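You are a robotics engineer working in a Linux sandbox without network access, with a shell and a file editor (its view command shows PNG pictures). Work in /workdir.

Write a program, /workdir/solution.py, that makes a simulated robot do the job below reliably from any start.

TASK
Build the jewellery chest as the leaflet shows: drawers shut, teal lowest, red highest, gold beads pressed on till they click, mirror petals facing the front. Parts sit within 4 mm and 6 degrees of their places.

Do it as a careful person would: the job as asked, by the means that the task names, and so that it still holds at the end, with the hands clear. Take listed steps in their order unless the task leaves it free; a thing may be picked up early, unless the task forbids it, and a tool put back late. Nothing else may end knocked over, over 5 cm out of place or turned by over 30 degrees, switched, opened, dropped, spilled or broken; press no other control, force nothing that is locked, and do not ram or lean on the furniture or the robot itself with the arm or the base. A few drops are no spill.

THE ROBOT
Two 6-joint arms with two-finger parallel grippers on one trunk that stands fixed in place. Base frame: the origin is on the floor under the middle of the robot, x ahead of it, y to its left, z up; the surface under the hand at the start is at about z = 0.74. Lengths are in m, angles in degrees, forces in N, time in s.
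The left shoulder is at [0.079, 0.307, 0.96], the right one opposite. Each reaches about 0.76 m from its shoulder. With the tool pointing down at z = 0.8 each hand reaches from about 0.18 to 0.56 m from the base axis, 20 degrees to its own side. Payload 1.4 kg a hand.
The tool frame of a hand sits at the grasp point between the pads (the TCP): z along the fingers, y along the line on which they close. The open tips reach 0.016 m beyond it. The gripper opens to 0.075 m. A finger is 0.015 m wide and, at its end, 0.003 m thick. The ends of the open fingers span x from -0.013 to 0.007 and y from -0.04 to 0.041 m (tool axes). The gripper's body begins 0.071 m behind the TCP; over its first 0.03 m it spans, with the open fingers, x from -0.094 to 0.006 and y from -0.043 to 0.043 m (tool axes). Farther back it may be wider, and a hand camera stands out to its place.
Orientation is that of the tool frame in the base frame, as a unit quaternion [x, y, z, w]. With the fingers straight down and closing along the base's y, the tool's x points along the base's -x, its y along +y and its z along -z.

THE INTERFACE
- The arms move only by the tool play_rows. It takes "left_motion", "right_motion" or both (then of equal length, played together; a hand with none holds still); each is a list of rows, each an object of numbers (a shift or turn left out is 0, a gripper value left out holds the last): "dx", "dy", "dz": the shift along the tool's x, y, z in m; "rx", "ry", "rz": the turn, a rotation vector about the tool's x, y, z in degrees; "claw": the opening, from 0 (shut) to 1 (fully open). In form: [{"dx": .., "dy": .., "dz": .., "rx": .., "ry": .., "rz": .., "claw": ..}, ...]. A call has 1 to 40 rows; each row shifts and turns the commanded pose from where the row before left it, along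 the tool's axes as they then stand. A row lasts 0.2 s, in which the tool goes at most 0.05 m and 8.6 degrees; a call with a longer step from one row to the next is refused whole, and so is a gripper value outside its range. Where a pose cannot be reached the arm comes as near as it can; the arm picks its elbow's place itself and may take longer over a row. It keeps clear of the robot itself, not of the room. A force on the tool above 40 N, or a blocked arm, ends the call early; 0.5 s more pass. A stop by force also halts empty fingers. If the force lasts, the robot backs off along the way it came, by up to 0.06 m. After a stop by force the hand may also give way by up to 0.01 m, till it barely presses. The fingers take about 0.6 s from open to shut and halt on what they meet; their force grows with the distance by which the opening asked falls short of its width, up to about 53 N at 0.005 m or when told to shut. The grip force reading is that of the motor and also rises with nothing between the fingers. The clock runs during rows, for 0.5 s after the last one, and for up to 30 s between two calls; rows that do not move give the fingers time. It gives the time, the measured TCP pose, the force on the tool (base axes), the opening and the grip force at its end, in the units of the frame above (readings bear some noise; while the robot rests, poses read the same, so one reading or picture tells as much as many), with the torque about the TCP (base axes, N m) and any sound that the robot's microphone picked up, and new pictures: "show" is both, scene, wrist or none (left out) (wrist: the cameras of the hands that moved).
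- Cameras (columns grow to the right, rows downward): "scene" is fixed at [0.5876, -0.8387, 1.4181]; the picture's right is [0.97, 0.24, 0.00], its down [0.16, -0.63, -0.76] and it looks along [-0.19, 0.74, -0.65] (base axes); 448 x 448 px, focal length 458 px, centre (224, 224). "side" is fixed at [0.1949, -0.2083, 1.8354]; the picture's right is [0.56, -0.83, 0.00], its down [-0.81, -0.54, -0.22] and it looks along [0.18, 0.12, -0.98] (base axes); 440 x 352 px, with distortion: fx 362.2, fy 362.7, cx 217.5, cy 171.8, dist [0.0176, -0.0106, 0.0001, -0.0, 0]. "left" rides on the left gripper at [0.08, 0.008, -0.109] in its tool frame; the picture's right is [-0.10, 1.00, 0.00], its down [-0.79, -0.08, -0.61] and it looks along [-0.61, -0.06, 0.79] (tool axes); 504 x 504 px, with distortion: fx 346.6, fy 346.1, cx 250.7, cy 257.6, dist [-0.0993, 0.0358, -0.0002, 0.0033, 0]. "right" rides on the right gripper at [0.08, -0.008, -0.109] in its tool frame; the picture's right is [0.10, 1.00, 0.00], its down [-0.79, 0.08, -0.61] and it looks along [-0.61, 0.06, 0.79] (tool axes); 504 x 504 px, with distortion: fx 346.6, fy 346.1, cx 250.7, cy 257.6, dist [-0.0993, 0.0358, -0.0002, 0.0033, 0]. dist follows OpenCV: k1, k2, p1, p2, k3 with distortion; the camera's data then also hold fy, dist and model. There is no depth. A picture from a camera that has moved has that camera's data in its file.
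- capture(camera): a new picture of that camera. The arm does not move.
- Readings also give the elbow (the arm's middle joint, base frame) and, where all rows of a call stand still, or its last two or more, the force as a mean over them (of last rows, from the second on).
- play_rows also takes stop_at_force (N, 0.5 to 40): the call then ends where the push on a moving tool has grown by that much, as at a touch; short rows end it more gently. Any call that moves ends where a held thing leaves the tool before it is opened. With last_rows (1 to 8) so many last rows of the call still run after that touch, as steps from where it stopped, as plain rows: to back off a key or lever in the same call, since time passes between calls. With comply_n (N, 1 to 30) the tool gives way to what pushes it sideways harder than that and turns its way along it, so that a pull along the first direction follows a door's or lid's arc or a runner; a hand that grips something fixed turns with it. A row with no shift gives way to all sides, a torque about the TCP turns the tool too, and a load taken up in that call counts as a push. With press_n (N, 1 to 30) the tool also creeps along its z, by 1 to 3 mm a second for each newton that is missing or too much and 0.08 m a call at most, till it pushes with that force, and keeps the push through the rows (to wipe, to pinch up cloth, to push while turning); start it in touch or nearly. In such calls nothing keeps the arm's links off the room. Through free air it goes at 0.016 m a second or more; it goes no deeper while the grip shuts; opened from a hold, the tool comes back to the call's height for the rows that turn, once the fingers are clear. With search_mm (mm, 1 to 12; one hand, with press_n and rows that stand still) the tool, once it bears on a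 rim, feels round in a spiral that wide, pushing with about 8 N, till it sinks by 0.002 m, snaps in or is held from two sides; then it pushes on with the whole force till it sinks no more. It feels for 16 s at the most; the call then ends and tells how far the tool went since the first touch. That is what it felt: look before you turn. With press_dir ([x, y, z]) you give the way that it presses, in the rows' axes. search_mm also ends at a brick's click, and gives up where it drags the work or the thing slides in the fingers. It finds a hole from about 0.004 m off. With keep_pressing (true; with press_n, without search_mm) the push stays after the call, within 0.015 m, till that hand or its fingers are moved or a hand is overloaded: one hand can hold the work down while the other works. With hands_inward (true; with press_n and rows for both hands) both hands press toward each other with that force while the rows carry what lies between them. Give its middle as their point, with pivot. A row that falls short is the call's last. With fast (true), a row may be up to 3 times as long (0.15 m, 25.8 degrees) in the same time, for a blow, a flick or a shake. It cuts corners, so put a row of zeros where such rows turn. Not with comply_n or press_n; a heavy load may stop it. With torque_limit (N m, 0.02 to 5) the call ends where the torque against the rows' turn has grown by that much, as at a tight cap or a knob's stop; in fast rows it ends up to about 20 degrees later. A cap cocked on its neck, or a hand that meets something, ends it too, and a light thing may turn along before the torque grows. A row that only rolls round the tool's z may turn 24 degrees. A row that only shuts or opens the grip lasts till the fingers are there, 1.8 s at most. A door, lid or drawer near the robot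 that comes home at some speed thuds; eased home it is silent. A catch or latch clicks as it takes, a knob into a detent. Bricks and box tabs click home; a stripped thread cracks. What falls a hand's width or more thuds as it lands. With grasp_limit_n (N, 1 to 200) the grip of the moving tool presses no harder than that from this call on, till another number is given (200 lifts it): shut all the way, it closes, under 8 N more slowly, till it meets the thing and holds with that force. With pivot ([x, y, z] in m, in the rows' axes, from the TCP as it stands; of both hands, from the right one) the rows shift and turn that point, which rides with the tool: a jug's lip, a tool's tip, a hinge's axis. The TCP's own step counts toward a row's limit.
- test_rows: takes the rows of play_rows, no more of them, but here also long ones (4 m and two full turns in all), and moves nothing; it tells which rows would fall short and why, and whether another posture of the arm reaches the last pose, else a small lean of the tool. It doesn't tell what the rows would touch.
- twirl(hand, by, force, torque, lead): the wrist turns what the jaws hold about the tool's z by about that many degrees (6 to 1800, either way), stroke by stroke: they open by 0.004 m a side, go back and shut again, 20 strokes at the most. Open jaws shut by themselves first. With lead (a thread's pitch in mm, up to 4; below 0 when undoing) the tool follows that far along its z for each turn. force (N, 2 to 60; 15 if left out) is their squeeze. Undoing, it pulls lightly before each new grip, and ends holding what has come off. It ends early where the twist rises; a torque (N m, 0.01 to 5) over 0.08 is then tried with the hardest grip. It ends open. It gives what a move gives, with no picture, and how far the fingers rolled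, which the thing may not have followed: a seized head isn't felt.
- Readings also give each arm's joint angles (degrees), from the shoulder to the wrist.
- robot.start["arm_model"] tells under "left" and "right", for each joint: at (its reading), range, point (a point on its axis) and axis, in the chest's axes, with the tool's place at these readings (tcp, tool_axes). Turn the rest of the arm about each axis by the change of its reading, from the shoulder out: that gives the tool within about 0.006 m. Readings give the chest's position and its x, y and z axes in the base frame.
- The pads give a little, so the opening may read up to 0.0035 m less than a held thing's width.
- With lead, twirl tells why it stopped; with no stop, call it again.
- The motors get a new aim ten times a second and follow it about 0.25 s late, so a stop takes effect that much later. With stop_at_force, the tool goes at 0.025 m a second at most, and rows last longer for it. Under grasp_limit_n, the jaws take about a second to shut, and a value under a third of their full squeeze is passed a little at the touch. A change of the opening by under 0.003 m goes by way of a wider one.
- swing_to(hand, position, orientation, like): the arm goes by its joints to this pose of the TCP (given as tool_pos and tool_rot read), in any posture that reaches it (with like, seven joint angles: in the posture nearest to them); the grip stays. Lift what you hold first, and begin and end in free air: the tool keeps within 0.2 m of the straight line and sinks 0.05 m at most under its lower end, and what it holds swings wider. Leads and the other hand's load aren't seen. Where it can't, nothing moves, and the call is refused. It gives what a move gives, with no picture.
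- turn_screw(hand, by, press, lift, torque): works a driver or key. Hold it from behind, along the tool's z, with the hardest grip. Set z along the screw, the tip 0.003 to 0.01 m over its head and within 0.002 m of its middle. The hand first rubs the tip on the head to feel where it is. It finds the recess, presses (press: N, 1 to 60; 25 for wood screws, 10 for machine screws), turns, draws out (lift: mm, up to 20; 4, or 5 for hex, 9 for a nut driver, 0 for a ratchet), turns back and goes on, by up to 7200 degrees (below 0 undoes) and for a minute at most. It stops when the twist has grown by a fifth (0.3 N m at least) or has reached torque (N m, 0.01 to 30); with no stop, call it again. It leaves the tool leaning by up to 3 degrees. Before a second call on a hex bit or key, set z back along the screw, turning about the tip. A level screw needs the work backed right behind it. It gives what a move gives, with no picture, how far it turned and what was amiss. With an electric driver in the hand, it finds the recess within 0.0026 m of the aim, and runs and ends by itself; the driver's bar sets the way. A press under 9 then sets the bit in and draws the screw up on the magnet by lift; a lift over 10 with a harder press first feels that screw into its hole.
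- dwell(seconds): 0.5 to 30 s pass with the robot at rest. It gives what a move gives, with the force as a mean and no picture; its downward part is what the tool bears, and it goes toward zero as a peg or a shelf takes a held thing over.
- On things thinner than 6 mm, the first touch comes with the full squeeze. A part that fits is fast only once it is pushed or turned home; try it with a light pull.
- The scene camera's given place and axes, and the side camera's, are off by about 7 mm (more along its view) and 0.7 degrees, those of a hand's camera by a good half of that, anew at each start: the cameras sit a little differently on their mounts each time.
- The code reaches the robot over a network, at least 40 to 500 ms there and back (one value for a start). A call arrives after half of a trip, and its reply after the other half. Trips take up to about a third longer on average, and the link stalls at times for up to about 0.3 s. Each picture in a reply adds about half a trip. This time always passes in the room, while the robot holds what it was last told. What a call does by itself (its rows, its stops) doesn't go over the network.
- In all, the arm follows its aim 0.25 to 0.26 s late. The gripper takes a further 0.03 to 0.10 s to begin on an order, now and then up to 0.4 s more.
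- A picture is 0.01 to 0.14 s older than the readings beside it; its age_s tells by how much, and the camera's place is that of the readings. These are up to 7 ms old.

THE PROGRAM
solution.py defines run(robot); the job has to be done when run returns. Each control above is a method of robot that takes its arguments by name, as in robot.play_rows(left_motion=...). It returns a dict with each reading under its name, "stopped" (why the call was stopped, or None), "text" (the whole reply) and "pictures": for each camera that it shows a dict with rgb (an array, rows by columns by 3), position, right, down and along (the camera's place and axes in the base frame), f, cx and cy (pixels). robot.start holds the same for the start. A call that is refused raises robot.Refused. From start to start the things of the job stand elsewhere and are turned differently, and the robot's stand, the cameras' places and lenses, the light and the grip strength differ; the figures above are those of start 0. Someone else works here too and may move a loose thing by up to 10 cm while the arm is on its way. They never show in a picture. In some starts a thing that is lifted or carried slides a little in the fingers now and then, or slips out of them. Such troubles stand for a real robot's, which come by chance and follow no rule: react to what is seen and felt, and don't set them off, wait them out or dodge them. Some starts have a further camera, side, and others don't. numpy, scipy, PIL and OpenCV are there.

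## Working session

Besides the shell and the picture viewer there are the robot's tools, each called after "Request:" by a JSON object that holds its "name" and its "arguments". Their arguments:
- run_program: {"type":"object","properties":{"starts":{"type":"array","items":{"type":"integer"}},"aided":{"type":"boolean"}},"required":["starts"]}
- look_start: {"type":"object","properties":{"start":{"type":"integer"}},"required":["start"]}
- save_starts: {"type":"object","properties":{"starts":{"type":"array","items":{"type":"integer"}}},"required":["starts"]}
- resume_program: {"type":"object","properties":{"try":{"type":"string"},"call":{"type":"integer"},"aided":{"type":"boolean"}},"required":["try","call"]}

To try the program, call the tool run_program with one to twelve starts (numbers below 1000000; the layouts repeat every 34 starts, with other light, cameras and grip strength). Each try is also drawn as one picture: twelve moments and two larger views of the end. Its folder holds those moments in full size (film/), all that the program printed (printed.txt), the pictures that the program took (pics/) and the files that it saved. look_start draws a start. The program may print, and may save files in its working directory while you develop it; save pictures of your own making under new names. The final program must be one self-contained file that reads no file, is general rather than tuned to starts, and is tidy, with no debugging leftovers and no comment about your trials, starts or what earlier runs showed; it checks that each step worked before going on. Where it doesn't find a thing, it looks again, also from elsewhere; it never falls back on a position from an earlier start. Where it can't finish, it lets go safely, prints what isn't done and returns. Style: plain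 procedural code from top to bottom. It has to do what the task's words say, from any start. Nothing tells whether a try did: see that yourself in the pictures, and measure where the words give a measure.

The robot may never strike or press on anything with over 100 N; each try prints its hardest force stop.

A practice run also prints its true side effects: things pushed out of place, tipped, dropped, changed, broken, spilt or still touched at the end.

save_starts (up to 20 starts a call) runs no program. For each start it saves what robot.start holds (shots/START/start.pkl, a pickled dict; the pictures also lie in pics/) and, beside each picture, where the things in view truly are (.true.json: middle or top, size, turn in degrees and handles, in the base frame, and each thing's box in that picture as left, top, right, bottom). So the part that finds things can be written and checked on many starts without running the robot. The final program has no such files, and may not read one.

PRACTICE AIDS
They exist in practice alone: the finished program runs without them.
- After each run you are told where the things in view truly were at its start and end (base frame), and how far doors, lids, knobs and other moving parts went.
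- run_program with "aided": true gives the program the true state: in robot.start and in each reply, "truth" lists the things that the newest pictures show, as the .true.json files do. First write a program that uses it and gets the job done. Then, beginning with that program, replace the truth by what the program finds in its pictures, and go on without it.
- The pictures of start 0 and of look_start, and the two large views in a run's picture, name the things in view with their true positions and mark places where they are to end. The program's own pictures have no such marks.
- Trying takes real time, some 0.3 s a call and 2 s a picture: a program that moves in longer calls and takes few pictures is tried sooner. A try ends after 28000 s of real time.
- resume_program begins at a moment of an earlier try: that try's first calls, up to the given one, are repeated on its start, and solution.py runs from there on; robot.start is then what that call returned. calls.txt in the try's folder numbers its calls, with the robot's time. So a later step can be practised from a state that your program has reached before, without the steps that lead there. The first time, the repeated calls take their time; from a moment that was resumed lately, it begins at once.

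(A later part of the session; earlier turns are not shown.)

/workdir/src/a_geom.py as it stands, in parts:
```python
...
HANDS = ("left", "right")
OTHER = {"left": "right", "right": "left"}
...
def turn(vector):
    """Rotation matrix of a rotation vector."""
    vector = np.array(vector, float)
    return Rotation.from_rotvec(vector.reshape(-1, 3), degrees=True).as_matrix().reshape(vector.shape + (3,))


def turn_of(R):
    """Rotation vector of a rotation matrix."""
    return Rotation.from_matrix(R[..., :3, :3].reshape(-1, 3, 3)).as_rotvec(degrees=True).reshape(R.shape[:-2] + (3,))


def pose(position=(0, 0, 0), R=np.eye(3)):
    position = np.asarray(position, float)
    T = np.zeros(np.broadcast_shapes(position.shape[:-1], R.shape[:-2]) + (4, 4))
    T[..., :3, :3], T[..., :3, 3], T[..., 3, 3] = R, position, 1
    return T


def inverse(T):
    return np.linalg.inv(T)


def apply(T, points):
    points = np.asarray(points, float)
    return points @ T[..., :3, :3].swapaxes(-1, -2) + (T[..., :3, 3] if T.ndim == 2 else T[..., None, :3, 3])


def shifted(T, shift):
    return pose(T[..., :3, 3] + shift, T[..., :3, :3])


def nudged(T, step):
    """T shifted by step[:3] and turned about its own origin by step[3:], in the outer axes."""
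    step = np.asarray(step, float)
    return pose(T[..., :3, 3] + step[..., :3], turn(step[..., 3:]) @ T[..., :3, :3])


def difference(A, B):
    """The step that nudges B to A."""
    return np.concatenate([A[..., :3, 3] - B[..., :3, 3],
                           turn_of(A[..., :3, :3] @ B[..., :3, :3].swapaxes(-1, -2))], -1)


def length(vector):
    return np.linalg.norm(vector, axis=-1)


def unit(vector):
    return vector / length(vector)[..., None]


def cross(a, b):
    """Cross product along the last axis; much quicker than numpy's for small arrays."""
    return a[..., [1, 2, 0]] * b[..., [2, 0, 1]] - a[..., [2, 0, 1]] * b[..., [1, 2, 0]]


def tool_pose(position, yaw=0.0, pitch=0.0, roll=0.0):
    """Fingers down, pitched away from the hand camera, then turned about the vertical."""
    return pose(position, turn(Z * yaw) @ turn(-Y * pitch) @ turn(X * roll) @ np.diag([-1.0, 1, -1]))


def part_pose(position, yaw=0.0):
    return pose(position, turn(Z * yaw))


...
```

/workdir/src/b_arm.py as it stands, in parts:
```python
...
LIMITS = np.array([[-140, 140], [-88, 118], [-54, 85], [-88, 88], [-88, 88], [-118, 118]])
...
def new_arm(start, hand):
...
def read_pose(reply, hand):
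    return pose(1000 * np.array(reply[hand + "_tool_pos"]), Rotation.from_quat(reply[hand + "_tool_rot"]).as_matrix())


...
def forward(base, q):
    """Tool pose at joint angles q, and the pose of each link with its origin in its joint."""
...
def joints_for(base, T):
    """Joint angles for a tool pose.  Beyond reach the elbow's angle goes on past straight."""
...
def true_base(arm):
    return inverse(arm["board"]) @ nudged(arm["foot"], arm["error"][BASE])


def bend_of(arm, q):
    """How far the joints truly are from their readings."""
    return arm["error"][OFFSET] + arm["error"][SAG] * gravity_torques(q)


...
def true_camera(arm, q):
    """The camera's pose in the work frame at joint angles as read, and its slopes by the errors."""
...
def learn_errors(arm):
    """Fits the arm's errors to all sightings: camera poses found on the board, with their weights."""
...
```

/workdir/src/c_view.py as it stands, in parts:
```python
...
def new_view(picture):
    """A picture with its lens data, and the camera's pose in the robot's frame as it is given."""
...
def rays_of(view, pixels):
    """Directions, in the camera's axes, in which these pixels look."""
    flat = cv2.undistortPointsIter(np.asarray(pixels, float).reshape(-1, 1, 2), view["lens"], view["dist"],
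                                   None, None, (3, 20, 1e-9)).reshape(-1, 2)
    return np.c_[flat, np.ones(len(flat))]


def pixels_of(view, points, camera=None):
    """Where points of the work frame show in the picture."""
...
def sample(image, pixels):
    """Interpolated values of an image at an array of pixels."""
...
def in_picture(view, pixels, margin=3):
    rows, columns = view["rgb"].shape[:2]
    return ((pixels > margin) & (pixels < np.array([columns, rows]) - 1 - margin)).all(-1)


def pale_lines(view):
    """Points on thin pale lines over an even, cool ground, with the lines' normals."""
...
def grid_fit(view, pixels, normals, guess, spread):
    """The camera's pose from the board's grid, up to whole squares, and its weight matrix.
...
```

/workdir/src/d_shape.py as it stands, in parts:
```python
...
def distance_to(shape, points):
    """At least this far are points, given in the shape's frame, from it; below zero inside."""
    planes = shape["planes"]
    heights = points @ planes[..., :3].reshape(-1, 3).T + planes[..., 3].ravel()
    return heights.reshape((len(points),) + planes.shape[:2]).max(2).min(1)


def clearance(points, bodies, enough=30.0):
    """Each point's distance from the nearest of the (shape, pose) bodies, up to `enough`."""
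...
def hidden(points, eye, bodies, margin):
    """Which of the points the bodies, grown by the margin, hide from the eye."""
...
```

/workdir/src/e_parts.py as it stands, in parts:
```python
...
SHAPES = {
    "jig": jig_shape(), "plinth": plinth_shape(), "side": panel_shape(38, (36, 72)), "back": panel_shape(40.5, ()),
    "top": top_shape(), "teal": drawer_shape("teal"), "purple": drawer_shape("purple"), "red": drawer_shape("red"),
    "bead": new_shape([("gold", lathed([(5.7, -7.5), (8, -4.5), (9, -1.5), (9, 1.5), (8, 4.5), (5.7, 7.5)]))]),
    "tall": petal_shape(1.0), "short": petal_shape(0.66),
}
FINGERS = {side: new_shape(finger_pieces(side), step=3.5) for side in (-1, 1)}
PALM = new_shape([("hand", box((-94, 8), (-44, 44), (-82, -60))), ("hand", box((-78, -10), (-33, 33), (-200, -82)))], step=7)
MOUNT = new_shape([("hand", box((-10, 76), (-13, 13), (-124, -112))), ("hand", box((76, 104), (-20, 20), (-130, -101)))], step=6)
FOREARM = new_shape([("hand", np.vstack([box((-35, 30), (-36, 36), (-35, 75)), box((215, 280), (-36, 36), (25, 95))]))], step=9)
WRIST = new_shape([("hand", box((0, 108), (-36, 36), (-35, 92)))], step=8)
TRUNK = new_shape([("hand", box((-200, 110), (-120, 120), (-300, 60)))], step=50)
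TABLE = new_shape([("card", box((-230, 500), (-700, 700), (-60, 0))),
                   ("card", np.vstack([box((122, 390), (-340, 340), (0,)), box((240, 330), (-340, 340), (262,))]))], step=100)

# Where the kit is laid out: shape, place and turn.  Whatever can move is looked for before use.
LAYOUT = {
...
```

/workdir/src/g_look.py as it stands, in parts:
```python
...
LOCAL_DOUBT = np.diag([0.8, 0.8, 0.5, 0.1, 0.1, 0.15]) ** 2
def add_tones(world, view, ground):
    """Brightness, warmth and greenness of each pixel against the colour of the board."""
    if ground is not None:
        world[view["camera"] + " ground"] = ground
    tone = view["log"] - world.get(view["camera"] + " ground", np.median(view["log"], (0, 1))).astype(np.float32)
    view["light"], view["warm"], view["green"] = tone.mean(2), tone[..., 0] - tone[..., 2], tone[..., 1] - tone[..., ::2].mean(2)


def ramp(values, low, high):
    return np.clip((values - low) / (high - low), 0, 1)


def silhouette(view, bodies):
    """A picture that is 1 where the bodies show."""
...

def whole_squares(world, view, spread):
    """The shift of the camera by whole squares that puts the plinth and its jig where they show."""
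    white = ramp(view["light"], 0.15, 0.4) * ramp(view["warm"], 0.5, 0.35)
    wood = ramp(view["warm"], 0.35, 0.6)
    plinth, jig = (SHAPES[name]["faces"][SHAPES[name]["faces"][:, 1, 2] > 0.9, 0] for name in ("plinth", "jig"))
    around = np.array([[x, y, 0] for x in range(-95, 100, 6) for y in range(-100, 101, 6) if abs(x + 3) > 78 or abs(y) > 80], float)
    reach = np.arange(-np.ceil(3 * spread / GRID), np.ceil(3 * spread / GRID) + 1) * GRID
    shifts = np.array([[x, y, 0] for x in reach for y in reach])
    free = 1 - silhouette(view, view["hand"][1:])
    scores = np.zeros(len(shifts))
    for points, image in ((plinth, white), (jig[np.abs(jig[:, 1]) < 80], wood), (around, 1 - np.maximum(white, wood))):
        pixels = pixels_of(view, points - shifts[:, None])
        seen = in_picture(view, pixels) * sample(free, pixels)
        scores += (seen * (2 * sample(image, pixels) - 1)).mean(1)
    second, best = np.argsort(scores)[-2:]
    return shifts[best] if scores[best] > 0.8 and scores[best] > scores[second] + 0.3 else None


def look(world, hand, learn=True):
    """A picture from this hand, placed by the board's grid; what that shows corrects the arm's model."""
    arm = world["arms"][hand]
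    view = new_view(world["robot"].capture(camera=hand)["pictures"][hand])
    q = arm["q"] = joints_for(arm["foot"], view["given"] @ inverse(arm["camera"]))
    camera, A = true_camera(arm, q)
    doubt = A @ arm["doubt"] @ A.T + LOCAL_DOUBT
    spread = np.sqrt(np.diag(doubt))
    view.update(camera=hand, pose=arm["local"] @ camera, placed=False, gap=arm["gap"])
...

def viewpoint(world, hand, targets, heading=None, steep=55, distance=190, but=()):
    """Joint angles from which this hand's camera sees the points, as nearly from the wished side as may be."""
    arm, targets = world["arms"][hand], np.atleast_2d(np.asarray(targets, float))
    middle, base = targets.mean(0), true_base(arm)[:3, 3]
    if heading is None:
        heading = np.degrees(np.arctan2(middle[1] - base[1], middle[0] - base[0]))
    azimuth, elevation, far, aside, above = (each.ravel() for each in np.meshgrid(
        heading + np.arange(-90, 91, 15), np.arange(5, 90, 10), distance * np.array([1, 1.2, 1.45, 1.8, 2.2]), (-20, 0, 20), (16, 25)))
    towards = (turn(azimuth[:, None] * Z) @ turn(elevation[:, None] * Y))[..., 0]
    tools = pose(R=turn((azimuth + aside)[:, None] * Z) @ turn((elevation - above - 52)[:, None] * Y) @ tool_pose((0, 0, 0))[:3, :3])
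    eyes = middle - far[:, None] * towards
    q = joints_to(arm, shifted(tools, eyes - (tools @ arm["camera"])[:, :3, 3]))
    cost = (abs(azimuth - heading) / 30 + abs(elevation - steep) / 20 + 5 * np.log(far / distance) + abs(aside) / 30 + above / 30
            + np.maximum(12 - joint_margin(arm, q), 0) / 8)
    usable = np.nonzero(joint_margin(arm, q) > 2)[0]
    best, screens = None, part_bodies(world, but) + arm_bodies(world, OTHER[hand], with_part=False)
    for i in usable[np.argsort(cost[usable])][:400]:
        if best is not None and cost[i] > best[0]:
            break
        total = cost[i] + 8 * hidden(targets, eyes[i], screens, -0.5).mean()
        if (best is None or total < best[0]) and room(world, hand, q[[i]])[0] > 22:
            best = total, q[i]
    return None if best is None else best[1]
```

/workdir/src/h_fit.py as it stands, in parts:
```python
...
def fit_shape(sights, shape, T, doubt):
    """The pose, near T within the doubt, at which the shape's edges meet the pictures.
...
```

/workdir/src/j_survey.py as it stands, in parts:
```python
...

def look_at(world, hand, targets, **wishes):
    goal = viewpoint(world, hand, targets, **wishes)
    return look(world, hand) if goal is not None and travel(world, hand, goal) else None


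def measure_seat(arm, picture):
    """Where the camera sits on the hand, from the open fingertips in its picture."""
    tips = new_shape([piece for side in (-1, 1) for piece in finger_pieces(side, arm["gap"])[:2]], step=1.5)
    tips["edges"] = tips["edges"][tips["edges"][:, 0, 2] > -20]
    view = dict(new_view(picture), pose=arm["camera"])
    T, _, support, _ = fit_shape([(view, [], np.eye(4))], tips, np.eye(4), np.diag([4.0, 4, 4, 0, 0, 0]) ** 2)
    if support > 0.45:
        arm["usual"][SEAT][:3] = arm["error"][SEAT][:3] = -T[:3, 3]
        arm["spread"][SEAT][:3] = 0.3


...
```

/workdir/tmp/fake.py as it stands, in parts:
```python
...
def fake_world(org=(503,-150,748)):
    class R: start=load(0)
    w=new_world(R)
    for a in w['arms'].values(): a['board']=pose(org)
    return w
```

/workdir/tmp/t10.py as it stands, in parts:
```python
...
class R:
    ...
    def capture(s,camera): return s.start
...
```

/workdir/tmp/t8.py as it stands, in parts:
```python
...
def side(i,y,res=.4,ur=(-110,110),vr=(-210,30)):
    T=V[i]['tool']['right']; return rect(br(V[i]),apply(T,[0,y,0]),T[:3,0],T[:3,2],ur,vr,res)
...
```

```bash
cd /workdir && python - <<'E'
p='src/e_parts.py'; s=open(p).read()
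i=s.index('# Where the kit is laid out')
s=s[:i]+'''# Where the kit is laid out: kind, place and turn.  Each part is looked for before it is touched.
LAYOUT = {
    "jig": ("jig", (0, 0, 0), 0), "plinth": ("plinth", (0, 0, 0), 0),
    "first side panel": ("side", (27, 135, 17.5), 0), "second side panel": ("side", (27, 193, 17.5), 0),
    "back panel": ("back", (27, 251, 17.5), 0),
    "tall petal": ("tall", (-113, 135, 13), 0), "first short petal": ("short", (-113, 193, 13), 0),
    "second short petal": ("short", (-113, 251, 13), 0),
    "teal drawer": ("teal", (-128, -165, 0), 0), "purple drawer": ("purple", (2, -165, 0), 0), "red drawer": ("red", (2, -295, 0), 0),
}
# The parts that lie about freely, and where the search for them begins.
STREWN = {"top": ("top", (-60, 370, 0), 0), "first bead": ("bead", (-108, -265, 7.5), 0),
          "second bead": ("bead", (-108, -315, 7.5), 0), "third bead": ("bead", (-108, -365, 7.5), 0)}
'''
open(p,'w').write(s)
E
cat > src/f_move.py <<'E'


# ---------------------------------------------------------------- the state of the work

def new_world(robot):
    """A part's pose is in the work frame, or in the tool frame of the hand that holds it."""
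    world = {"robot": robot, "arms": {hand: new_arm(robot.start, hand) for hand in HANDS},
             "parts": {name: {"kind": kind, "shape": SHAPES[kind], "pose": part_pose(place, yaw), "holder": None,
                              "known": name in LAYOUT} for name, (kind, place, yaw) in {**LAYOUT, **STREWN}.items()}}
    note(world, robot.start)
    for arm in world["arms"].values():
        arm.update(aim=arm["q"], bias=np.zeros(6), local=np.eye(4), board=pose((500, 0, 748)))
    return world


def note(world, reply):
    world["reply"] = reply
    for hand, arm in world["arms"].items():
        arm["q"], arm["gap"] = joints_for(arm["foot"], read_pose(reply, hand)), 1000 * reply[hand + "_finger_gap"]
    return reply


def tool_at(arm, q=None):
    """The tool's true pose in the work frame at joint angles as read, by default the present ones."""
    q = arm["q"] if q is None else q
    return forward(arm["local"] @ true_base(arm), q + bend_of(arm, q))[0]


def joints_to(arm, T):
    """The joint readings at which the tool truly is at T."""
    q = joints_for(arm["local"] @ true_base(arm), T)
    return q - bend_of(arm, q - bend_of(arm, q))


def joint_margin(arm, q):
    """Degrees to the nearest joint limit, by the readings or truly."""
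    return np.min([np.minimum(each - LIMITS[:, 0], LIMITS[:, 1] - each).min(-1) for each in (q, q + bend_of(arm, q))], 0)


def pose_of(world, name):
    part = world["parts"][name]
    return part["pose"] if part["holder"] is None else tool_at(world["arms"][part["holder"]]) @ part["pose"]


def held_by(world, hand):
    return [name for name, part in world["parts"].items() if part["holder"] == hand]


def part_bodies(world, but=()):
    return [(part["shape"], pose_of(world, name)) for name, part in world["parts"].items() if part["known"] and name not in but]


def obstacles(world, but=()):
    trunks = [(TRUNK, true_base(arm) @ pose(-Z * 70)) for arm in world["arms"].values()]
    return [(TABLE, np.eye(4))] + trunks + part_bodies(world, but)


def hand_bodies(T, gap):
    return [(PALM, T)] + [(FINGERS[side], T @ pose(Y * side * gap / 2)) for side in (-1, 1)] + [(MOUNT, T)]


def arm_bodies(arm, q=None, gap=None, as_read=False):
    q = arm["q"] if q is None else q
    tool, links = forward(arm["foot"], q) if as_read else forward(arm["local"] @ true_base(arm), q + bend_of(arm, q))
    return hand_bodies(tool, arm["gap"] if gap is None else gap) + [(FOREARM, links[..., 2, :, :]), (WRIST, links[..., 3, :, :])]


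def skin_of(bodies):
    return np.concatenate([apply(T, shape["skin"]) for shape, T in bodies], -2)


def room(arm, q, gap, bodies, load=()):
    """How clear of the bodies the arm and its load stay, for each of these postures."""
    own = arm_bodies(arm, q, gap)
    tool, corners = own[0][1], np.vstack([apply(T, shape["corners"]) for shape, T in bodies])
    return np.minimum(clearance(skin_of(own + [(shape, tool @ T) for shape, T in load]), bodies).min(-1),
                      clearance(apply(inverse(tool), corners), hand_bodies(np.eye(4), gap) + list(load)).min(-1))


def leeway(arm, q, other, other_q):
    """How far these postures are from where the robot's own guard, going by the readings, parts the arms."""
    own, others = arm_bodies(arm, q, as_read=True), arm_bodies(other, other_q, as_read=True)
    return np.minimum(clearance(skin_of(own), others[4:], 50).min(-1), clearance(skin_of(own[4:]), others[:3], 50).min(-1)) - 15


def free_room(world, hand, q, gap):
    """How clear of everything, the other arm included, this arm and what it holds stay."""
    arm, other, held = world["arms"][hand], world["arms"][OTHER[hand]], held_by(world, hand)
    load = [(world["parts"][name]["shape"], world["parts"][name]["pose"]) for name in held]
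    return np.minimum(room(arm, q, gap, obstacles(world, held) + arm_bodies(other), load), leeway(arm, q, other, other["q"]))


# ---------------------------------------------------------------- moving

# By this much each joint's command has to lead before the joint follows.  An arm's "aim" is its
# command in joint angles, and its "bias" the lead that it needs besides, against its weight.
FRICTION = np.array([0.2, 0.5, 0.6, 0.6, 0.4, 0.4])


def paced(arm, corners, speed):
    """Joint angles row by row along a path in joint space, easing in and out; speed in mm a row."""
    dense = np.vstack([np.linspace(a, b, 12, endpoint=False) for a, b in zip(corners[:-1], corners[1:])] + [corners[-1]])
    poses = forward(arm["foot"], dense)[0]
    steps = difference(poses[1:], poses[:-1])
    rows = np.r_[0, np.cumsum(np.maximum(length(steps[:, :3]), 5.5 * length(steps[:, 3:])) / speed + 1e-9)]
    count = int(np.ceil(rows[-1])) + (2 if rows[-1] > 2 else 0)
    shares = np.cumsum(np.minimum(np.minimum(np.arange(count), np.arange(count)[::-1]) + 1, 3))
    return np.stack([np.interp(shares / shares[-1] * rows[-1], rows, column) for column in dense.T], 1)


def play(world, hand, aims, claw=None, **options):
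    """Commands these joint angles, one a row.  Tells whether all rows were played."""
    arm = world["arms"][hand]
    for first in range(0, len(aims), 40):
        chunk = np.array(aims[first:first + 40])
        poses = forward(arm["foot"], np.vstack([arm["aim"], chunk]))[0]
        rows = [dict(zip(("dx", "dy", "dz", "rx", "ry", "rz"), map(float, np.r_[step[:3, 3] / 1000, turn_of(step)])))
                for step in inverse(poses[:-1]) @ poses[1:]]
        if claw is not None:
            rows[0]["claw"] = float(np.clip(claw / 75, 0, 1))
        reply = note(world, world["robot"].play_rows(**{hand + "_motion": rows}, **options))
        if reply["stopped"] or "short by" in reply["text"]:
            arm["aim"], arm["stray"] = arm["q"] + (0 if "measured one" in reply["text"] else arm["bias"]), True
            return False
        arm["aim"] = chunk[-1]
    return True


def set_claw(world, hand, gap):
    play(world, hand, [world["arms"][hand]["aim"]] * 3, gap)


def resync(world, hand):
    """Sets the commanded pose anew to where the hand is; for free air only."""
    arm = world["arms"][hand]
    T = forward(arm["foot"], arm["q"])[0]
    arm["aim"], arm["stray"] = arm["q"], False
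    note(world, world["robot"].swing_to(hand=hand, position=(T[:3, 3] / 1000).tolist(), like=world["reply"][hand + "_joint angles"],
                                        orientation=Rotation.from_matrix(T[:3, :3]).as_quat().tolist()))


def glide(world, hand, T, speed=10):
    """Moves the tool straight to T, leading each joint by its friction."""
    arm = world["arms"][hand]
    way = joints_to(arm, nudged(tool_at(arm), np.linspace(0, 1, 7)[:, None] * difference(T, tool_at(arm))))
    lead = arm["bias"] + FRICTION * np.clip(np.diff(way, axis=0) / 0.02, -1, 1)
    return play(world, hand, paced(arm, np.vstack([arm["aim"], way[0] + lead[0], way[1:] + lead]), speed))


def stroke(world, hand, T, way, back, beyond=0.0):
    """Draws back from T and comes forward along the way, so that each joint stops from a known side."""
    arm = world["arms"][hand]
    start, end = joints_to(arm, shifted(T, np.outer([-back, beyond], way)))
    lead = FRICTION * np.where(end - start > -0.02, 1, -1)
    drawn = paced(arm, np.array([arm["aim"], start + arm["bias"] - 1.8 * lead]), 14)
    forth = np.linspace(start, end, 2 + int((back + beyond) / 6)) + arm["bias"] + lead
    return play(world, hand, np.vstack([drawn, drawn[-1], forth]))


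def arrive(world, hand, T, way, back, within):
    """Strokes up to T until the tool stops that near it, learning the arm's bias meanwhile."""
    arm = world["arms"][hand]
    for gain in (1.0, 0.7, 0.6, 0.5, 0.5):
        if not stroke(world, hand, T, way, back):
            return False
        miss = difference(tool_at(arm), T)
        close = length(miss[:3]) < within and length(miss[3:]) < 0.8
        arm["bias"] = arm["bias"] + (0.5 if close else gain) * np.clip(joints_to(arm, T) - arm["q"], -2, 2)
        if close:
            break
    return length(miss[:3]) < 2 * within + 1


def travel(world, hand, goal, claw=None, speed=34, wanted=20):
    """Takes the arm through free air to these joint angles, by a detour where the direct way isn't clear."""
    arm, chance = world["arms"][hand], np.random.default_rng(0)
    gap, ends = max(arm["gap"], claw or 0), np.array([arm["q"], goal])
    at_ends, best = free_room(world, hand, ends, gap), (-np.inf, None)
    for size in np.r_[0, np.linspace(3, 45, 100)]:
        swerve = size * (chance.normal(size=(2, 6)) * (0.4, 0.4, 0.6, 0.6, 0.3, 0.3) + (0, -1, 0.4, 0.5, 0, 0))
        corners = np.vstack([ends[0], np.clip(ends + swerve, LIMITS[:, 0] + 7, LIMITS[:, 1] - 7), ends[1]]) if size else ends
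        way = paced(arm, corners, 16)
        from_ends = length(tool_at(arm, way)[:, None, :3, 3] - tool_at(arm, ends)[:, :3, 3])
        spare = (free_room(world, hand, way, gap) - np.minimum(wanted, (at_ends - 2 + from_ends / 6).min(1))).min()
        if spare > best[0]:
            best = spare, corners
        if spare >= -size / 10:
            break
    if best[0] < -10:
        return False
    if arm["stray"] and at_ends[0] > 15:
        resync(world, hand)
    arm["local"] = np.eye(4)
    rows = paced(arm, np.vstack([arm["aim"], best[1][1:] + arm["bias"]]), speed)
    return play(world, hand, np.vstack([rows, rows[-1]]), claw)


def park(world, hand):
    rest = np.array([20 if hand == "left" else -20, -15, 0, 75, 0, 0.0])
    return np.abs(world["arms"][hand]["q"] - rest).max() < 4 or travel(world, hand, rest)
E
python - <<'E'
p='/workdir/src/g_look.py'; s=open(p).read()
s=s.replace('''    view["light"], view["warm"], view["green"] = tone.mean(2), tone[..., 0] - tone[..., 2], tone[..., 1] - tone[..., ::2].mean(2)
''','''    light, warm, green = tone.mean(2), tone[..., 0] - tone[..., 2], tone[..., 1] - tone[..., ::2].mean(2)
    plain = ramp(np.abs(green - 0.03), 0.17, 0.11)
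    card, grey = plain * ramp(warm, 0.28, 0.42), plain * ramp(light + 2.5 * warm, 0.12, 0.32) * ramp(warm, 0.42, 0.28)
    view["like"] = {"card": card, "marble": grey, "panel": card + grey, "petal": card + grey,
                    "white": ramp(light, 0.15, 0.4) * ramp(warm, 0.5, 0.35),
                    "gold": ramp(warm, 0.65, 0.82) * ramp(green, 0.08, 0.17),
                    "teal": ramp(green - warm, 0.18, 0.32) * ramp(green, 0.05, 0.11),
                    "purple": ramp(green, -0.09, -0.18) * ramp(warm, 0.35, 0.2),
                    "red": ramp(green, -0.1, -0.2) * ramp(warm, 0.25, 0.4)}
''').replace('"""Brightness, warmth and greenness of each pixel against the colour of the board."""','"""How like each of the kit\'s colours each pixel is, judged against the colour of the board."""')
s=s.replace('''    white = ramp(view["light"], 0.15, 0.4) * ramp(view["warm"], 0.5, 0.35)
    wood = ramp(view["warm"], 0.35, 0.6)
''','''    white, wood = view["like"]["white"], view["like"]["card"]
''')
s=s.replace('free = 1 - silhouette(view, view["hand"][1:])','free = 1 - silhouette(view, view["hand"])')
a=s.index('def look(world'); b=s.index('def viewpoint')
s=s[:a]+'''def place_view(world, view, T):
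    """Takes T for the camera's pose, and with that for the pose of its hand."""
    arm = world["arms"][view["camera"]]
    arm["local"] = T @ inverse(true_camera(arm, arm["q"])[0])
    view.update(pose=T, hand=hand_bodies(tool_at(arm), arm["gap"])[:3])


def screens_in(world, view, but=()):
    return view["hand"] + arm_bodies(world["arms"][OTHER[view["camera"]]]) + part_bodies(world, but)


def look(world, hand):
    """A picture from this hand, placed by the board's grid; what that shows corrects the arm's model."""
    arm = world["arms"][hand]
    view = new_view(world["robot"].capture(camera=hand)["pictures"][hand])
    camera, A = true_camera(arm, arm["q"])
    view.update(camera=hand, placed=False, doubt=A @ arm["doubt"] @ A.T + LOCAL_DOUBT)
    place_view(world, view, arm["local"] @ camera)
    spread = np.sqrt(np.diag(view["doubt"]))
    pixels, normals = pale_lines(view)
    rays, eye = rays_of(view, pixels) @ view["pose"][:3, :3].T, view["pose"][:3, 3]
    spots = eye + rays * eye[2] / np.maximum(-rays[:, 2:], 0.01)
    keep = (np.abs(spots[:, :2] - (-48, 0)) < (155, 405) + 2 * spread[:2]).all(1)
    keep[keep] = ~hidden(spots[keep], eye, screens_in(world, view) if spread[:2].max() < 10 else view["hand"], 1.0)
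    pixels, normals = pixels[keep], normals[keep]
    found = grid_fit(view, pixels, normals, view["pose"], (max(2, spread[2]), max(0.4, spread[3:].max())))
    add_tones(world, view, np.median(sample(view["log"], pixels + 3.5 * normals), 0) if found else None)
    if found and spread[:2].max() > 4:
        place_view(world, view, found[0])
        shift = whole_squares(view, spread[:2].max())
        found = None if shift is None else (shifted(found[0], shift), found[1])
        place_view(world, view, camera)
    if found:
        seen, weight = found[0], found[1] / 4 + 1e-6 * np.eye(6)
        view["miss"] = miss = difference(seen, camera)
        if miss @ np.linalg.solve(np.linalg.inv(weight) + view["doubt"], miss) < 120:
            arm["sightings"].append((arm["q"], seen, np.linalg.inv(np.linalg.inv(weight) + LOCAL_DOUBT)))
            learn_errors(arm)
            view.update(placed=True, doubt=np.linalg.inv(weight + np.linalg.inv(view["doubt"])))
            place_view(world, view, nudged(camera, view["doubt"] @ weight @ miss))
    return view


'''+s[b:]
s=s.replace("def whole_squares(world, view, spread)","def whole_squares(view, spread)")
s=s.replace('''def viewpoint(world, hand, targets, heading=None, steep=55, distance=190, but=()):''','''def viewpoint(world, hand, targets, heading=None, steep=55, distance=190, but=(), wanted=22):''')
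s=s.replace('''part_bodies(world, but) + arm_bodies(world, OTHER[hand], with_part=False)''','''part_bodies(world, but) + arm_bodies(world["arms"][OTHER[hand]])''')
s=s.replace('''room(world, hand, q[[i]])[0] > 22''','''free_room(world, hand, q[[i]], 75)[0] > wanted''')
s+='''

def look_at(world, hand, targets, **wishes):
    goal = viewpoint(world, hand, targets, **wishes)
    return look(world, hand) if goal is not None and travel(world, hand, goal, claw=75) else None
'''
open(p,'w').write(s)
p='/workdir/src/j_survey.py'; s=open(p).read()
a=s.index('def look_at'); b=s.index('def measure_seat'); s=s[:a]+s[b:]
open(p,'w').write(s)
E
cat > src/i_find.py <<'E'


# ---------------------------------------------------------------- finding parts

def spread_doubt(part, shift, height, tilt, spin):
    """A doubt about a part's pose; a bead's turn does not show, so it is left alone."""
    turns = np.array([tilt, tilt, spin]) * (part["kind"] != "bead")
    return np.diag(np.r_[shift, shift, height, turns] ** 2)


def resting_poses(shape):
    """The poses in which a shape lies steadily on the board."""
    hull, centre, poses = ConvexHull(shape["corners"]), shape["faces"][:, 0].mean(0), []
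    for plane in np.unique(hull.equations.round(3) + 0.0, axis=0):
        down, height = unit(plane[:3]), -(plane[:3] @ centre + plane[3])
        R = Rotation.align_vectors([-Z], [down])[0].as_matrix()
        corners = (shape["corners"] - centre) @ R.T
        footing = corners[corners[:, 2] < 1 - height, :2]
        if -ConvexHull(footing, qhull_options="QJ").equations[:, 2].max() > 0.45 * height:
            if all(T[2, :3] @ R[2] < 0.995 for T in poses):
                poses.append(pose(Z * height - R @ centre, R))
    return sorted(poses, key=lambda T: -T[2, 2])


def colour_match(view, shape, poses, free):
    """For each pose: how well the faces' colours show in the picture's free parts, and how much of them is in view."""
    eyes = apply(inverse(poses), view["pose"][None, :3, 3])
    scores, weights, shares = [], [], []
    for colour in np.unique(shape["face colours"]):
        faces = shape["faces"][shape["face colours"] == colour]
        faces = faces[np.random.default_rng(0).permutation(len(faces))[:90]]
        facing = np.maximum((unit(eyes - faces[:, 0]) * faces[:, 1]).sum(2), 0) + 1e-6
        pixels = pixels_of(view, apply(poses, faces[:, 0]))
        seen = facing * in_picture(view, pixels) * sample(free, pixels)
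        scores.append(((seen * sample(view["like"][colour], pixels)).sum(1) + 0.2 * (facing - seen).sum(1)) / facing.sum(1))
        shares.append(seen.sum(1) / facing.sum(1))
    return np.prod(scores, 0) ** (1 / len(scores)), np.mean(shares, 0)


def search(world, view, name, middle):
    """Poses on the board, around the middle, at which the part's colours show; the best first."""
    shape, chance = world["parts"][name]["shape"], np.random.default_rng(0)
    free, size = 1 - silhouette(view, screens_in(world, view, [name])), length(shape["high"] - shape["low"])
    step, yaws = min(size / 6, 14), np.arange(0, 360, 20 if size > 40 else 360)
    x, y, yaw = (each.ravel() for each in np.meshgrid(*[middle[k] + np.arange(-150, 151, step) for k in (0, 1)], yaws))
    places = np.c_[x, y, 0 * x, 0 * x, 0 * x, yaw]
    places = places[(x > -250) & (x < 115) & in_picture(view, pixels_of(view, places[:, :3]))]
    found = []
    for rest in resting_poses(shape)[:None if world["parts"][name].get("fallen") else 1] if len(places) else []:
        tried = places
        for spread in (1, 0.5, 0.25, 0):
            scores = colour_match(view, shape, nudged(np.eye(4), tried) @ rest, free)[0]
            best = tried[np.argsort(-scores)[:1 + int(20 * spread)]]
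            noise = spread * chance.normal(size=(500, 6)) * (step / 2, step / 2, 0, 0, 0, 10)
            tried = np.vstack([best, best[chance.integers(len(best), size=500)] + noise])
        found.append((scores.max(), nudged(np.eye(4), best[0]) @ rest))
    return [T for score, T in sorted(found, key=lambda each: -each[0]) if score > 0.4]


def refit(world, view, name, doubt, T=None):
    """Fits a free part to the view.  Gives the pose if its edges and colours show there, else None."""
    part, screens = world["parts"][name], screens_in(world, view, [name])
    T, _, support, count = fit_shape([(view, screens, np.eye(4))], part["shape"], part["pose"] if T is None else T, doubt)
    colour, share = colour_match(view, part["shape"], T[None], 1 - silhouette(view, screens))
    return T if count >= 12 and support > 0.45 and colour[0] - 0.2 * (1 - share[0]) > 0.4 * share[0] else None


def find(world, name):
    """Looks for a part where it was last, then ever farther around, from changing sides."""
    part = world["parts"][name]
    last = apply(part["pose"], (part["shape"]["low"] + part["shape"]["high"]) / 2)
    spots = sorted((np.array([x, y, 10.0]) for x in (-140, 20) for y in range(-420, 421, 140)), key=lambda spot: length(spot - last))
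    for count, spot in enumerate([last, last] + spots):
        nearer = min(HANDS, key=lambda hand: length(true_base(world["arms"][hand])[:3, 3] - spot))
        for hand in (nearer, OTHER[nearer])[::-1 if count == 1 else 1]:
            view = park(world, OTHER[hand]) and look_at(world, hand, spot, steep=60, distance=260 if count else 220, but=[name])
            if view:
                break
        else:
            continue
        T = refit(world, view, name, spread_doubt(part, 2.5, 1, 1.5, 2)) if part["known"] else None
        for guess in search(world, view, name, spot) if T is None else []:
            T = refit(world, view, name, spread_doubt(part, 4, 1.5, 2.5, 5), guess)
            if T is not None:
                break
        if T is not None:
            part.update(pose=T, known=True)
            return True
    part["known"] = False
    return False
E
cat > tmp/t17.py <<'E'
exec(open('/workdir/dev.py').read())
import time
from fake import fake_world
for k,sh in SHAPES.items(): print(k,[T[2].round(2).tolist() for T in resting_poses(sh)])
E
cat tmp/fake.py; cd tmp && python t17.py
```

```text
exec(open('/workdir/dev.py').read())
import time
def fake_world(org=(503,-150,748)):
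    class R: start=load(0)
    w=new_world(R)
    for a in w['arms'].values(): a['board']=pose(org)
    return w
jig [[0.0, 0.0, 1.0, 0.0], [0.03, 0.0, -1.0, 16.93]]
plinth [[0.0, 0.0, 1.0, 0.0], [-0.0, 0.0, -1.0, 22.0]]
side [[0.0, 1.0, 0.0, 9.5], [-0.0, -1.0, 0.0, 2.5]]
back [[0.0, 1.0, 0.0, 2.5], [-0.0, -1.0, 0.0, 2.5]]
top [[0.0, 0.0, 1.0, 0.0], [0.19, 0.0, -0.98, 19.85]]
teal [[0.0, 0.0, 1.0, 0.0], [-0.04, 0.0, -1.0, 32.98]]
purple [[0.0, 0.0, 1.0, 0.0], [-0.04, 0.0, -1.0, 32.98]]
red [[0.0, 0.0, 1.0, 0.0], [-0.04, 0.0, -1.0, 32.98]]
bead [[0.0, 0.0, 1.0, 7.5], [-0.0, 0.0, -1.0, 7.5]]
tall [[-0.0, -1.0, 0.03, 2.5], [0.0, 1.0, 0.0, 3.0]]
short [[0.02, -1.0, 0.03, 2.6], [0.0, 1.0, 0.0, 3.0]]
```

```bash
cd /workdir && sed -i 's/> 0.45 \* height/> 0.3 * height/' src/i_find.py && cat > src/k_plan.py <<'E'


# ---------------------------------------------------------------- choosing grasps

BACK_OFF = pose(-Z * 45)
# The hand as a few balls, (x, z, radius) in the tool frame, for a first guess at whether two hands fit.
HAND_BALLS = np.array([(0, 9, 8), (-6, -5, 14), (-15, -25, 23), (-28, -48, 34), (-66, -68, 40), (-20, -72, 40),
                       (-44, -125, 42), (-44, -185, 48), (45, -118, 16), (90, -115, 24)], float)


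def grasp_table(shape, pinches, step=15):
    """Tool poses on a part, with their widths and costs, from (point, closing axis, width, depth, cost)
    pinches taken at every angle that the part leaves free; depth tells how far down the pads the point lies."""
    poses, widths, costs = [], [], []
    for point, axis, width, depth, cost in pinches:
        for y in (axis, -axis):
            for z in turn(np.arange(0, 360, step)[:, None] * axis) @ np.roll(axis, 1):
                G = pose(point, np.c_[cross(y, z), y, z]) @ pose((-0.5, 0, -depth))
                skin = skin_of(hand_bodies(G, width + 4) + hand_bodies(G, width + 24)[1:3] + hand_bodies(G @ pose(-Z * 12), width + 24)[1:3])
                if distance_to(shape, skin).min() > 1.0:
                    poses.append(G), widths.append(width), costs.append(cost)
    return np.array(poses), np.array(widths, float), np.array(costs, float)


def pinches_of(kind):
    if kind in ("side", "back"):
        spots = [(0, 95, 0), (-24, 95, 0.5), (24, 95, 0.5), (-24, 52, 0.5), (24, 52, 0.5), (-24, 14, 1), (24, 14, 1), (0, 12, 1)]
        return [((x, 0, z), Y, 5, 0, cost) for x, z, cost in spots] + [((0, 0, -7), X, 29, 14.5, 6)]
    if kind == "top":
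        rim = [(-35, -30), (-35, 0), (-35, 30), (-20, -43), (-20, 43)]
        return [((18, y, 17), X, 18, depth, abs(y) / 40) for y in (-30, 0, 30) for depth in (12, 14)] + [((x, y, 5.5), Z, 11, 2, 1) for x, y in rim]
    if kind == "bead":
        return [((0, 0, 0), Y, 18, depth, (depth - 10) / 2) for depth in (10, 12, 13.5)]
    if kind in ("tall", "short"):
        return [((0, 0, z * SHAPES[kind]["high"][2]), Y, 5.5, 4, cost) for z, cost in ((0.2, 1), (0.45, 0), (0.7, 0.5))]
    return [((x, side * 38.5, z), Y, 3, 10, (z - 21) / 4) for x in (18, 23, 28) for z in (21, 25) for side in (-1, 1)]


def grasps_for(world, kind):
    if kind + " grasps" not in world:
        world[kind + " grasps"] = grasp_table(SHAPES[kind], pinches_of(kind), 10 if kind == "bead" else 15)
    return world[kind + " grasps"]


def spins_of(kind):
    """The turns that leave a part as it is."""
    return pose(R=turn(np.arange(0, 360, {"bead": 15, "back": 180}.get(kind, 360))[:, None] * Z))


def posture_cost(arm, q):
    margin = joint_margin(arm, q).min(0)
    return np.where(margin > 1.5, np.maximum(14 - margin, 0) / 4, np.inf)


def meeting(world, name, giver, held, taken, widths):
    """Joint angles for giver and taker at which the part can change from the one grasp to the other."""
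    one, two, chance = world["arms"][giver], world["arms"][OTHER[giver]], np.random.default_rng(0)
    middle, count = (true_base(one)[:3, 3] + true_base(two)[:3, 3]) / 2, 1500
    yaw = chance.uniform(-30, 110, count) * (1 if giver == "right" else -1)
    R = (turn(yaw[:, None] * Z) @ turn(chance.uniform(0, 110, (count, 1)) * -Y) @ tool_pose((0, 0, 0))[:3, :3]
         @ turn(chance.uniform(-115, 115, (count, 1)) * Z))
    giving = pose(middle + chance.uniform((230, -90, -70), (390, 90, 60), (count, 3)), R)
    taking = giving @ inverse(held) @ taken
    q, p = (joints_to(arm, np.stack([T, T @ BACK_OFF])) for arm, T in ((one, giving), (two, taking)))
    cost = posture_cost(one, q) + posture_cost(two, p) + length(q[0] - one["q"]) / 100 + np.abs(p[0, :, 5]) / 100
    bodies, load = obstacles(world, [name]), [(world["parts"][name]["shape"], inverse(held))]
    for i in [i for i in np.argsort(cost)[:25] if cost[i] < 6]:
        if min(room(two, p[:, i], widths[1] + 26, arm_bodies(one, q[0, i], widths[0])).min(),
               room(one, q[:, i], widths[0] + 22, arm_bodies(two, p[0, i], widths[1])).min()) < 7:
            return None
        if min(leeway(two, p[:, i], one, q[0, i]).min(), room(one, q[:, i], widths[0] + 22, bodies, load).min() - 15,
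               room(two, p[:, i], widths[1] + 26, bodies).min() - 15) > 10:
            return q[0, i], p[1, i]
    return None


def cheapest_chain(starts, swaps, ends):
    """The (hand, grasp) steps, with up to two changes of hand, that cost least in all."""
    best = np.inf, None
    for hand in HANDS:
        value, came = starts[hand], []
        for _ in range(3):
            total = value + ends[hand]
            if total.min() < best[0]:
                chain = [(hand, total.argmin())]
                for origin in came[::-1]:
                    chain.insert(0, (OTHER[chain[0][0]], origin[chain[0][1]]))
                best = total.min(), chain
            through = value[:, None] + swaps[hand]
            value, came, hand = through.min(0), came + [through.argmin(0)], OTHER[hand]
    return best[1]


def plan(world, name, goal, way, entry):
    """How the part gets from where it is to the goal: a list of steps, each with a hand and its grasp.

    The first step has the part's pose to pick it at, later ones a meeting, the last one the goal as turned."""
    part, arms = world["parts"][name], world["arms"]
    (grasps, widths, costs), spins, bodies = grasps_for(world, part["kind"]), spins_of(part["kind"]), obstacles(world, [name])
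    if part["holder"]:
        grasps = np.concatenate([grasps, inverse(part["pose"])[None]])
        widths, costs = np.r_[widths, arms[part["holder"]]["gap"]], np.r_[costs, 0]
    poses = {"pick": pose_of(world, name) @ spins, "put": goal @ spins}
    lever = length(cross(grasps[:, :3, 3] - part["shape"]["faces"][:, 0].mean(0), way @ goal[:3, :3]))
    joints, cost = {}, {}
    for end, clear in (("pick", 30 * Z), ("put", -(entry + 25) * way)):
        T = poses[end][:, None] @ grasps
        low = apply(T, np.vstack([PALM["corners"], MOUNT["corners"]]))[..., 2].min(-1) < 2
        for hand in HANDS:
            joints[end, hand] = joints_to(arms[hand], np.stack([T, T @ BACK_OFF, shifted(T, clear)]))
            cost[end, hand] = np.where(low, np.inf, posture_cost(arms[hand], joints[end, hand])) + costs / 2
            cost[end, hand] += (1 + T[..., 2, 2]) / 2 + (lever / 20 if end == "put" else 0)
            if end == "pick" and part["holder"]:
                cost[end, hand] = np.where((np.arange(len(grasps)) == len(grasps) - 1) & (hand == part["holder"]), 0, np.inf)[None]
    balls = apply(grasps, HAND_BALLS[:, :2] @ [X, Z]).astype(np.float32)
    apart = np.min([length(balls[:, None, k] - balls[None, :, m]) - HAND_BALLS[k, 2] - HAND_BALLS[m, 2]
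                    for k in range(len(HAND_BALLS)) for m in range(len(HAND_BALLS))], 0)
    swaps = {hand: np.where(apart > 6, 4 + np.maximum(30 - apart, 0) / 10 + costs / 2, np.inf) for hand in HANDS}
    checked = {}
    for _ in range(600):
        chain = cheapest_chain({hand: cost["pick", hand].min(0) for hand in HANDS}, swaps, {hand: cost["put", hand].min(0) for hand in HANDS})
        if chain is None:
            break
        steps = [{"hand": hand, "grasp": grasps[i], "width": widths[i]} for hand, i in chain]
        for end, k in (("put", -1), ("pick", 0))[:1 if part["holder"] else 2]:
            hand, i = chain[k]
            spin = cost[end, hand][:, i].argmin()
            if (end, hand, spin, i) not in checked:
                q = joints[end, hand][:, spin, i]
                spare = min(room(arms[hand], q[:2], widths[i] + 22, bodies).min(), room(arms[hand], q[::2], widths[i], bodies).min())
                cost[end, hand][spin, i] += max(8 - spare, 0) / 4 if spare > 0.3 else np.inf
                checked[end, hand, spin, i] = True
                break
            steps[k][end] = poses[end][spin]
        else:
            for step, (hand, i), (_, j) in zip(steps[1:], chain, chain[1:]):
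                if (hand, i, j) not in checked:
                    checked[hand, i, j] = meeting(world, name, hand, grasps[i], grasps[j], widths[[i, j]])
                step["meeting"] = checked[hand, i, j]
                if step["meeting"] is None:
                    swaps[hand][i, j] = np.inf
                    break
            else:
                return steps
    return None
E
cat > tmp/t18.py <<'E'
exec(open('/workdir/tmp/fake.py').read())
def jobs():
    J=[('first side panel',part_pose((1.5,44,22)),-Z,14.5),('second side panel',part_pose((1.5,-44,22),180),-Z,14.5),('back panel',part_pose((37,0,22),-90),-Z,14.5),('top',part_pose((0,0,130.5)),-Z,7)]
    J+=[(c+' drawer',part_pose((-36.5-36,0,22+36*k)),X,30) for k,c in enumerate(('teal','purple','red'))]
    J+=[(c+' bead',pose((-41.5-7.5,0,38.5+36*k),turn(-90*Y)),X,9) for k,c in enumerate(('first','second','third'))]
    J+=[(n,part_pose((18,y,152.5),-90),-Z,10.5) for n,y in (('tall petal',0),('first short petal',36.5),('second short petal',-36.5))]
    return J
def desc(T):
    z=T[:3,2]; return '(z %.1f %.1f %.1f)'%tuple(z)
cache={}
if __name__=='__main__':
  for org in [eval(a) for a in sys.argv[1:]]:
    w=fake_world(org+(748,)); w.update(cache); print(org)
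    for p in w['parts'].values(): p['known']=True
    w['parts']['top']['pose']=part_pose((-94,403,0),62)
    for n,S,way,entry in jobs():
        t=time.time(); st=plan(w,n,S,way,entry); t=time.time()-t
        print('  %-20s %.1fs'%(n,t),len(grasps_for(w,w['parts'][n]['kind'])[0]),st and [(s['hand'],s['grasp'][:3,3].round().tolist()) for s in st],st and (desc(st[0]['pick']@st[0]['grasp']),desc(st[-1]['put']@st[-1]['grasp']),round(float(joint_margin(w['arms'][st[-1]['hand']],joints_to(w['arms'][st[-1]['hand']],st[-1]['put']@st[-1]['grasp']))))))
        w['parts'][n]['pose']=shifted(S,36*X) if 'drawer' in n else S
    cache={k:v for k,v in w.items() if 'grasps' in k}
E
cd tmp && python t18.py "(503,-150)" "(553,100)"
```

```text
(503, -150)
  first side panel     1.0s 160 [('right', [0.0, 0.0, 95.0])] ('(z 0.5 0.0 -0.9)', '(z 0.5 0.0 -0.9)', 51)
  second side panel    0.3s 160 [('left', [-24.0, 0.0, 95.0]), ('right', [24.0, 0.0, 95.0])] ('(z 0.7 0.0 -0.7)', '(z 1.0 -0.0 -0.3)', 23)
  back panel           1.2s 272 [('right', [24.0, 0.0, 95.0])] ('(z 0.9 0.0 -0.5)', '(z -0.0 0.9 -0.5)', 28)
  top                  0.8s 160 [('left', [18.0, -0.0, 29.0]), ('right', [-36.0, 1.0, 6.0])] ('(z 0.0 -0.0 -1.0)', '(z 0.9 -0.5 0.0)', 5)
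  teal drawer          2.0s 122 None None
  purple drawer        1.7s 122 [('right', [11.0, -38.0, 32.0])] ('(z 0.7 0.0 -0.7)', '(z 0.7 0.0 -0.7)', 41)
  red drawer           1.6s 122 [('right', [11.0, -38.0, 32.0])] ('(z 0.7 0.0 -0.7)', '(z 0.7 0.0 -0.7)', 45)
  first bead           3.2s 216 [('right', [6.0, 0.0, 10.0])] ('(z 0.4 0.4 -0.9)', '(z 0.9 0.0 -0.5)', 32)
  second bead          5.1s 216 [('right', [5.0, 0.0, 11.0])] ('(z -0.0 -0.3 -0.9)', '(z 0.9 -0.1 -0.3)', 28)
  third bead           4.0s 216 [('right', [5.0, 0.0, 11.0])] ('(z 0.3 0.2 -0.9)', '(z 0.9 0.0 -0.3)', 26)
  tall petal           0.6s 144 [('left', [-1.0, 0.0, 52.0]), ('right', [4.0, 0.0, 13.0]), ('left', [-4.0, 0.0, 50.0])] ('(z 0.3 0.0 -1.0)', '(z 0.0 -1.0 -0.3)', 24)
  first short petal    0.4s 144 None None
  second short petal   0.1s 144 None None
(553, 100)
  first side panel     0.2s 160 [('left', [0.0, 0.0, 95.0])] ('(z 0.5 0.0 -0.9)', '(z 0.5 0.0 -0.9)', 39)
  second side panel    0.3s 160 [('left', [-24.0, 0.0, 95.0]), ('right', [24.0, 0.0, 95.0])] ('(z 0.7 0.0 -0.7)', '(z 1.0 -0.0 -0.3)', 42)
  back panel           0.6s 272 None None
  top                  0.3s 160 [('left', [18.0, -0.0, 29.0]), ('right', [-37.0, 0.0, 6.0])] ('(z 0.0 -0.0 -1.0)', '(z 1.0 0.0 0.0)', 28)
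  teal drawer          0.6s 122 None None
  purple drawer        0.2s 122 [('left', [11.0, 38.0, 32.0])] ('(z 0.7 0.0 -0.7)', '(z 0.7 0.0 -0.7)', 58)
  red drawer           0.2s 122 [('right', [11.0, -38.0, 32.0])] ('(z 0.7 0.0 -0.7)', '(z 0.7 0.0 -0.7)', 34)
  first bead           2.5s 216 [('right', [-6.0, 0.0, 10.0])] ('(z 0.4 -0.4 -0.9)', '(z 0.9 0.0 -0.5)', 43)
  second bead          8.9s 216 [('right', [0.0, 0.0, 10.0])] ('(z -0.0 0.0 -1.0)', '(z 1.0 0.0 -0.0)', 25)
  third bead           9.1s 216 [('right', [-1.0, 0.0, 10.0])] ('(z 0.0 0.0 -1.0)', '(z 1.0 0.0 -0.0)', 19)
  tall petal           0.1s 144 None None
  first short petal    0.1s 144 None None
  second short petal   0.1s 144 None None
```

```bash
cd /workdir/tmp && cat > t19.py <<'E'
from t18 import *
w=fake_world((503,-150,748))
for p in w['parts'].values(): p['known']=True
J=jobs()
for n,S,way,entry in J[:2]: w['parts'][n]['pose']=S
n,S,way,entry=J[2]
st=plan(w,n,S,way,entry); T=st[-1]['put']@st[-1]['grasp']; print(T); a=w['arms'][st[-1]['hand']]; q=joints_to(a,T); print(q,tool_at(a,q))
print(room(a,q[None],5,obstacles(w,[n])),clearance(skin_of(hand_bodies(T,5)),part_bodies(w,[n])).min())
E
python t19.py
```

```text
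[[  0.    -1.    -0.    37.  ]
 [ -0.5   -0.     0.87  24.25]
 [ -0.87   0.    -0.5  117.43]
 [  0.     0.     0.     1.  ]]
[  6.19  50.74 -22.55  50.31  59.79 -77.72] [[ -0.    -1.    -0.    36.95]
 [ -0.5   -0.     0.87  24.25]
 [ -0.87   0.    -0.5  117.27]
 [  0.     0.     0.     1.  ]]
[0.9] 0.8935935394489789
```

```bash
cd /workdir/tmp && cat > t19.py <<'E'
from t18 import *
w=fake_world((503,-150,748))
for p in w['parts'].values(): p['known']=True
J=jobs()
for n,S,way,entry in J[:4]: w['parts'][n]['pose']=S
n,S,way,entry=J[4]
G,W,C=grasps_for(w,'teal'); a=w['arms']['right']
for g,wd in zip(G,W):
    if g[2,0]>0 and g[2,2]<0 and g[1,3]<0:
        out=[]
        for T in (w['parts'][n]['pose']@g,S@g):
            q=joints_to(a,T); out+=[joint_margin(a,q),room(a,q[None],25,obstacles(w,[n]))[0]]
        print(g[:3,3],g[:3,2],np.array(out))
for n,S,way,entry in J[4:7]: w['parts'][n]['pose']=shifted(S,36*X)
n,S,way,entry=J[7]
st=plan(w,n,S,way,entry); T=st[-1]['put']@st[-1]['grasp']; print(T); a=w['arms'][st[-1]['hand']]; q=joints_to(a,T); print(q); print(st[0]['pick']@st[0]['grasp'])
E
python t19.py
```

```text
[ 21.07 -38.5   30.53] [-0.26  0.   -0.97] [ 26.88  13.63   7.83 -21.51]
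[ 21.07 -38.5   34.53] [-0.26  0.   -0.97] [ 26.27  17.63   7.18 -21.51]
[ 23.43 -38.5   33.41] [-0.5   0.   -0.87] [  3.12   5.21 -44.77  -5.44]
[ 17.5 -38.5  35. ] [ 0.  0. -1.] [-51.49  18.88 -44.04   0.09]
[ 26.07 -38.5   30.53] [-0.26  0.   -0.97] [ 25.92  13.63   5.96 -21.51]
[ 22.5 -38.5  31. ] [ 0.  0. -1.] [-51.66  14.88 -44.28  -4.36]
[ 26.07 -38.5   34.53] [-0.26  0.   -0.97] [ 25.31  17.63   5.29 -21.51]
[ 28.43 -38.5   33.41] [-0.5   0.   -0.87] [  1.54   6.91 -48.78  -5.35]
[ 22.5 -38.5  35. ] [ 0.  0. -1.] [-51.66  18.88 -44.28  -4.91]
[ 31.07 -38.5   30.53] [-0.26  0.   -0.97] [ 24.94  13.63   3.83 -21.5 ]
[ 27.5 -38.5  31. ] [ 0.  0. -1.] [-51.83  14.88 -44.52  -4.36]
[ 31.07 -38.5   34.53] [-0.26  0.   -0.97] [ 24.33  17.63   3.13 -21.5 ]
[ 24.93 -38.5   34.53] [ 0.26  0.   -0.97] [-50.51  17.68 -42.83   4.54]
[ 27.5 -38.5  35. ] [ 0.  0. -1.] [-51.83  18.88 -44.52  -8.36]
[[ -0.5    0.     0.87 -59.14]
 [  0.     1.     0.     0.  ]
 [ -0.87   0.    -0.5   44.93]
 [  0.     0.     0.     1.  ]]
[ 29.79  28.99  53.17 -49.34 -25.61  15.99]
[[   0.61    0.71    0.35 -112.55]
 [   0.61   -0.71    0.35 -269.55]
 [   0.5     0.     -0.87   17.64]
 [   0.      0.      0.      1.  ]]
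```

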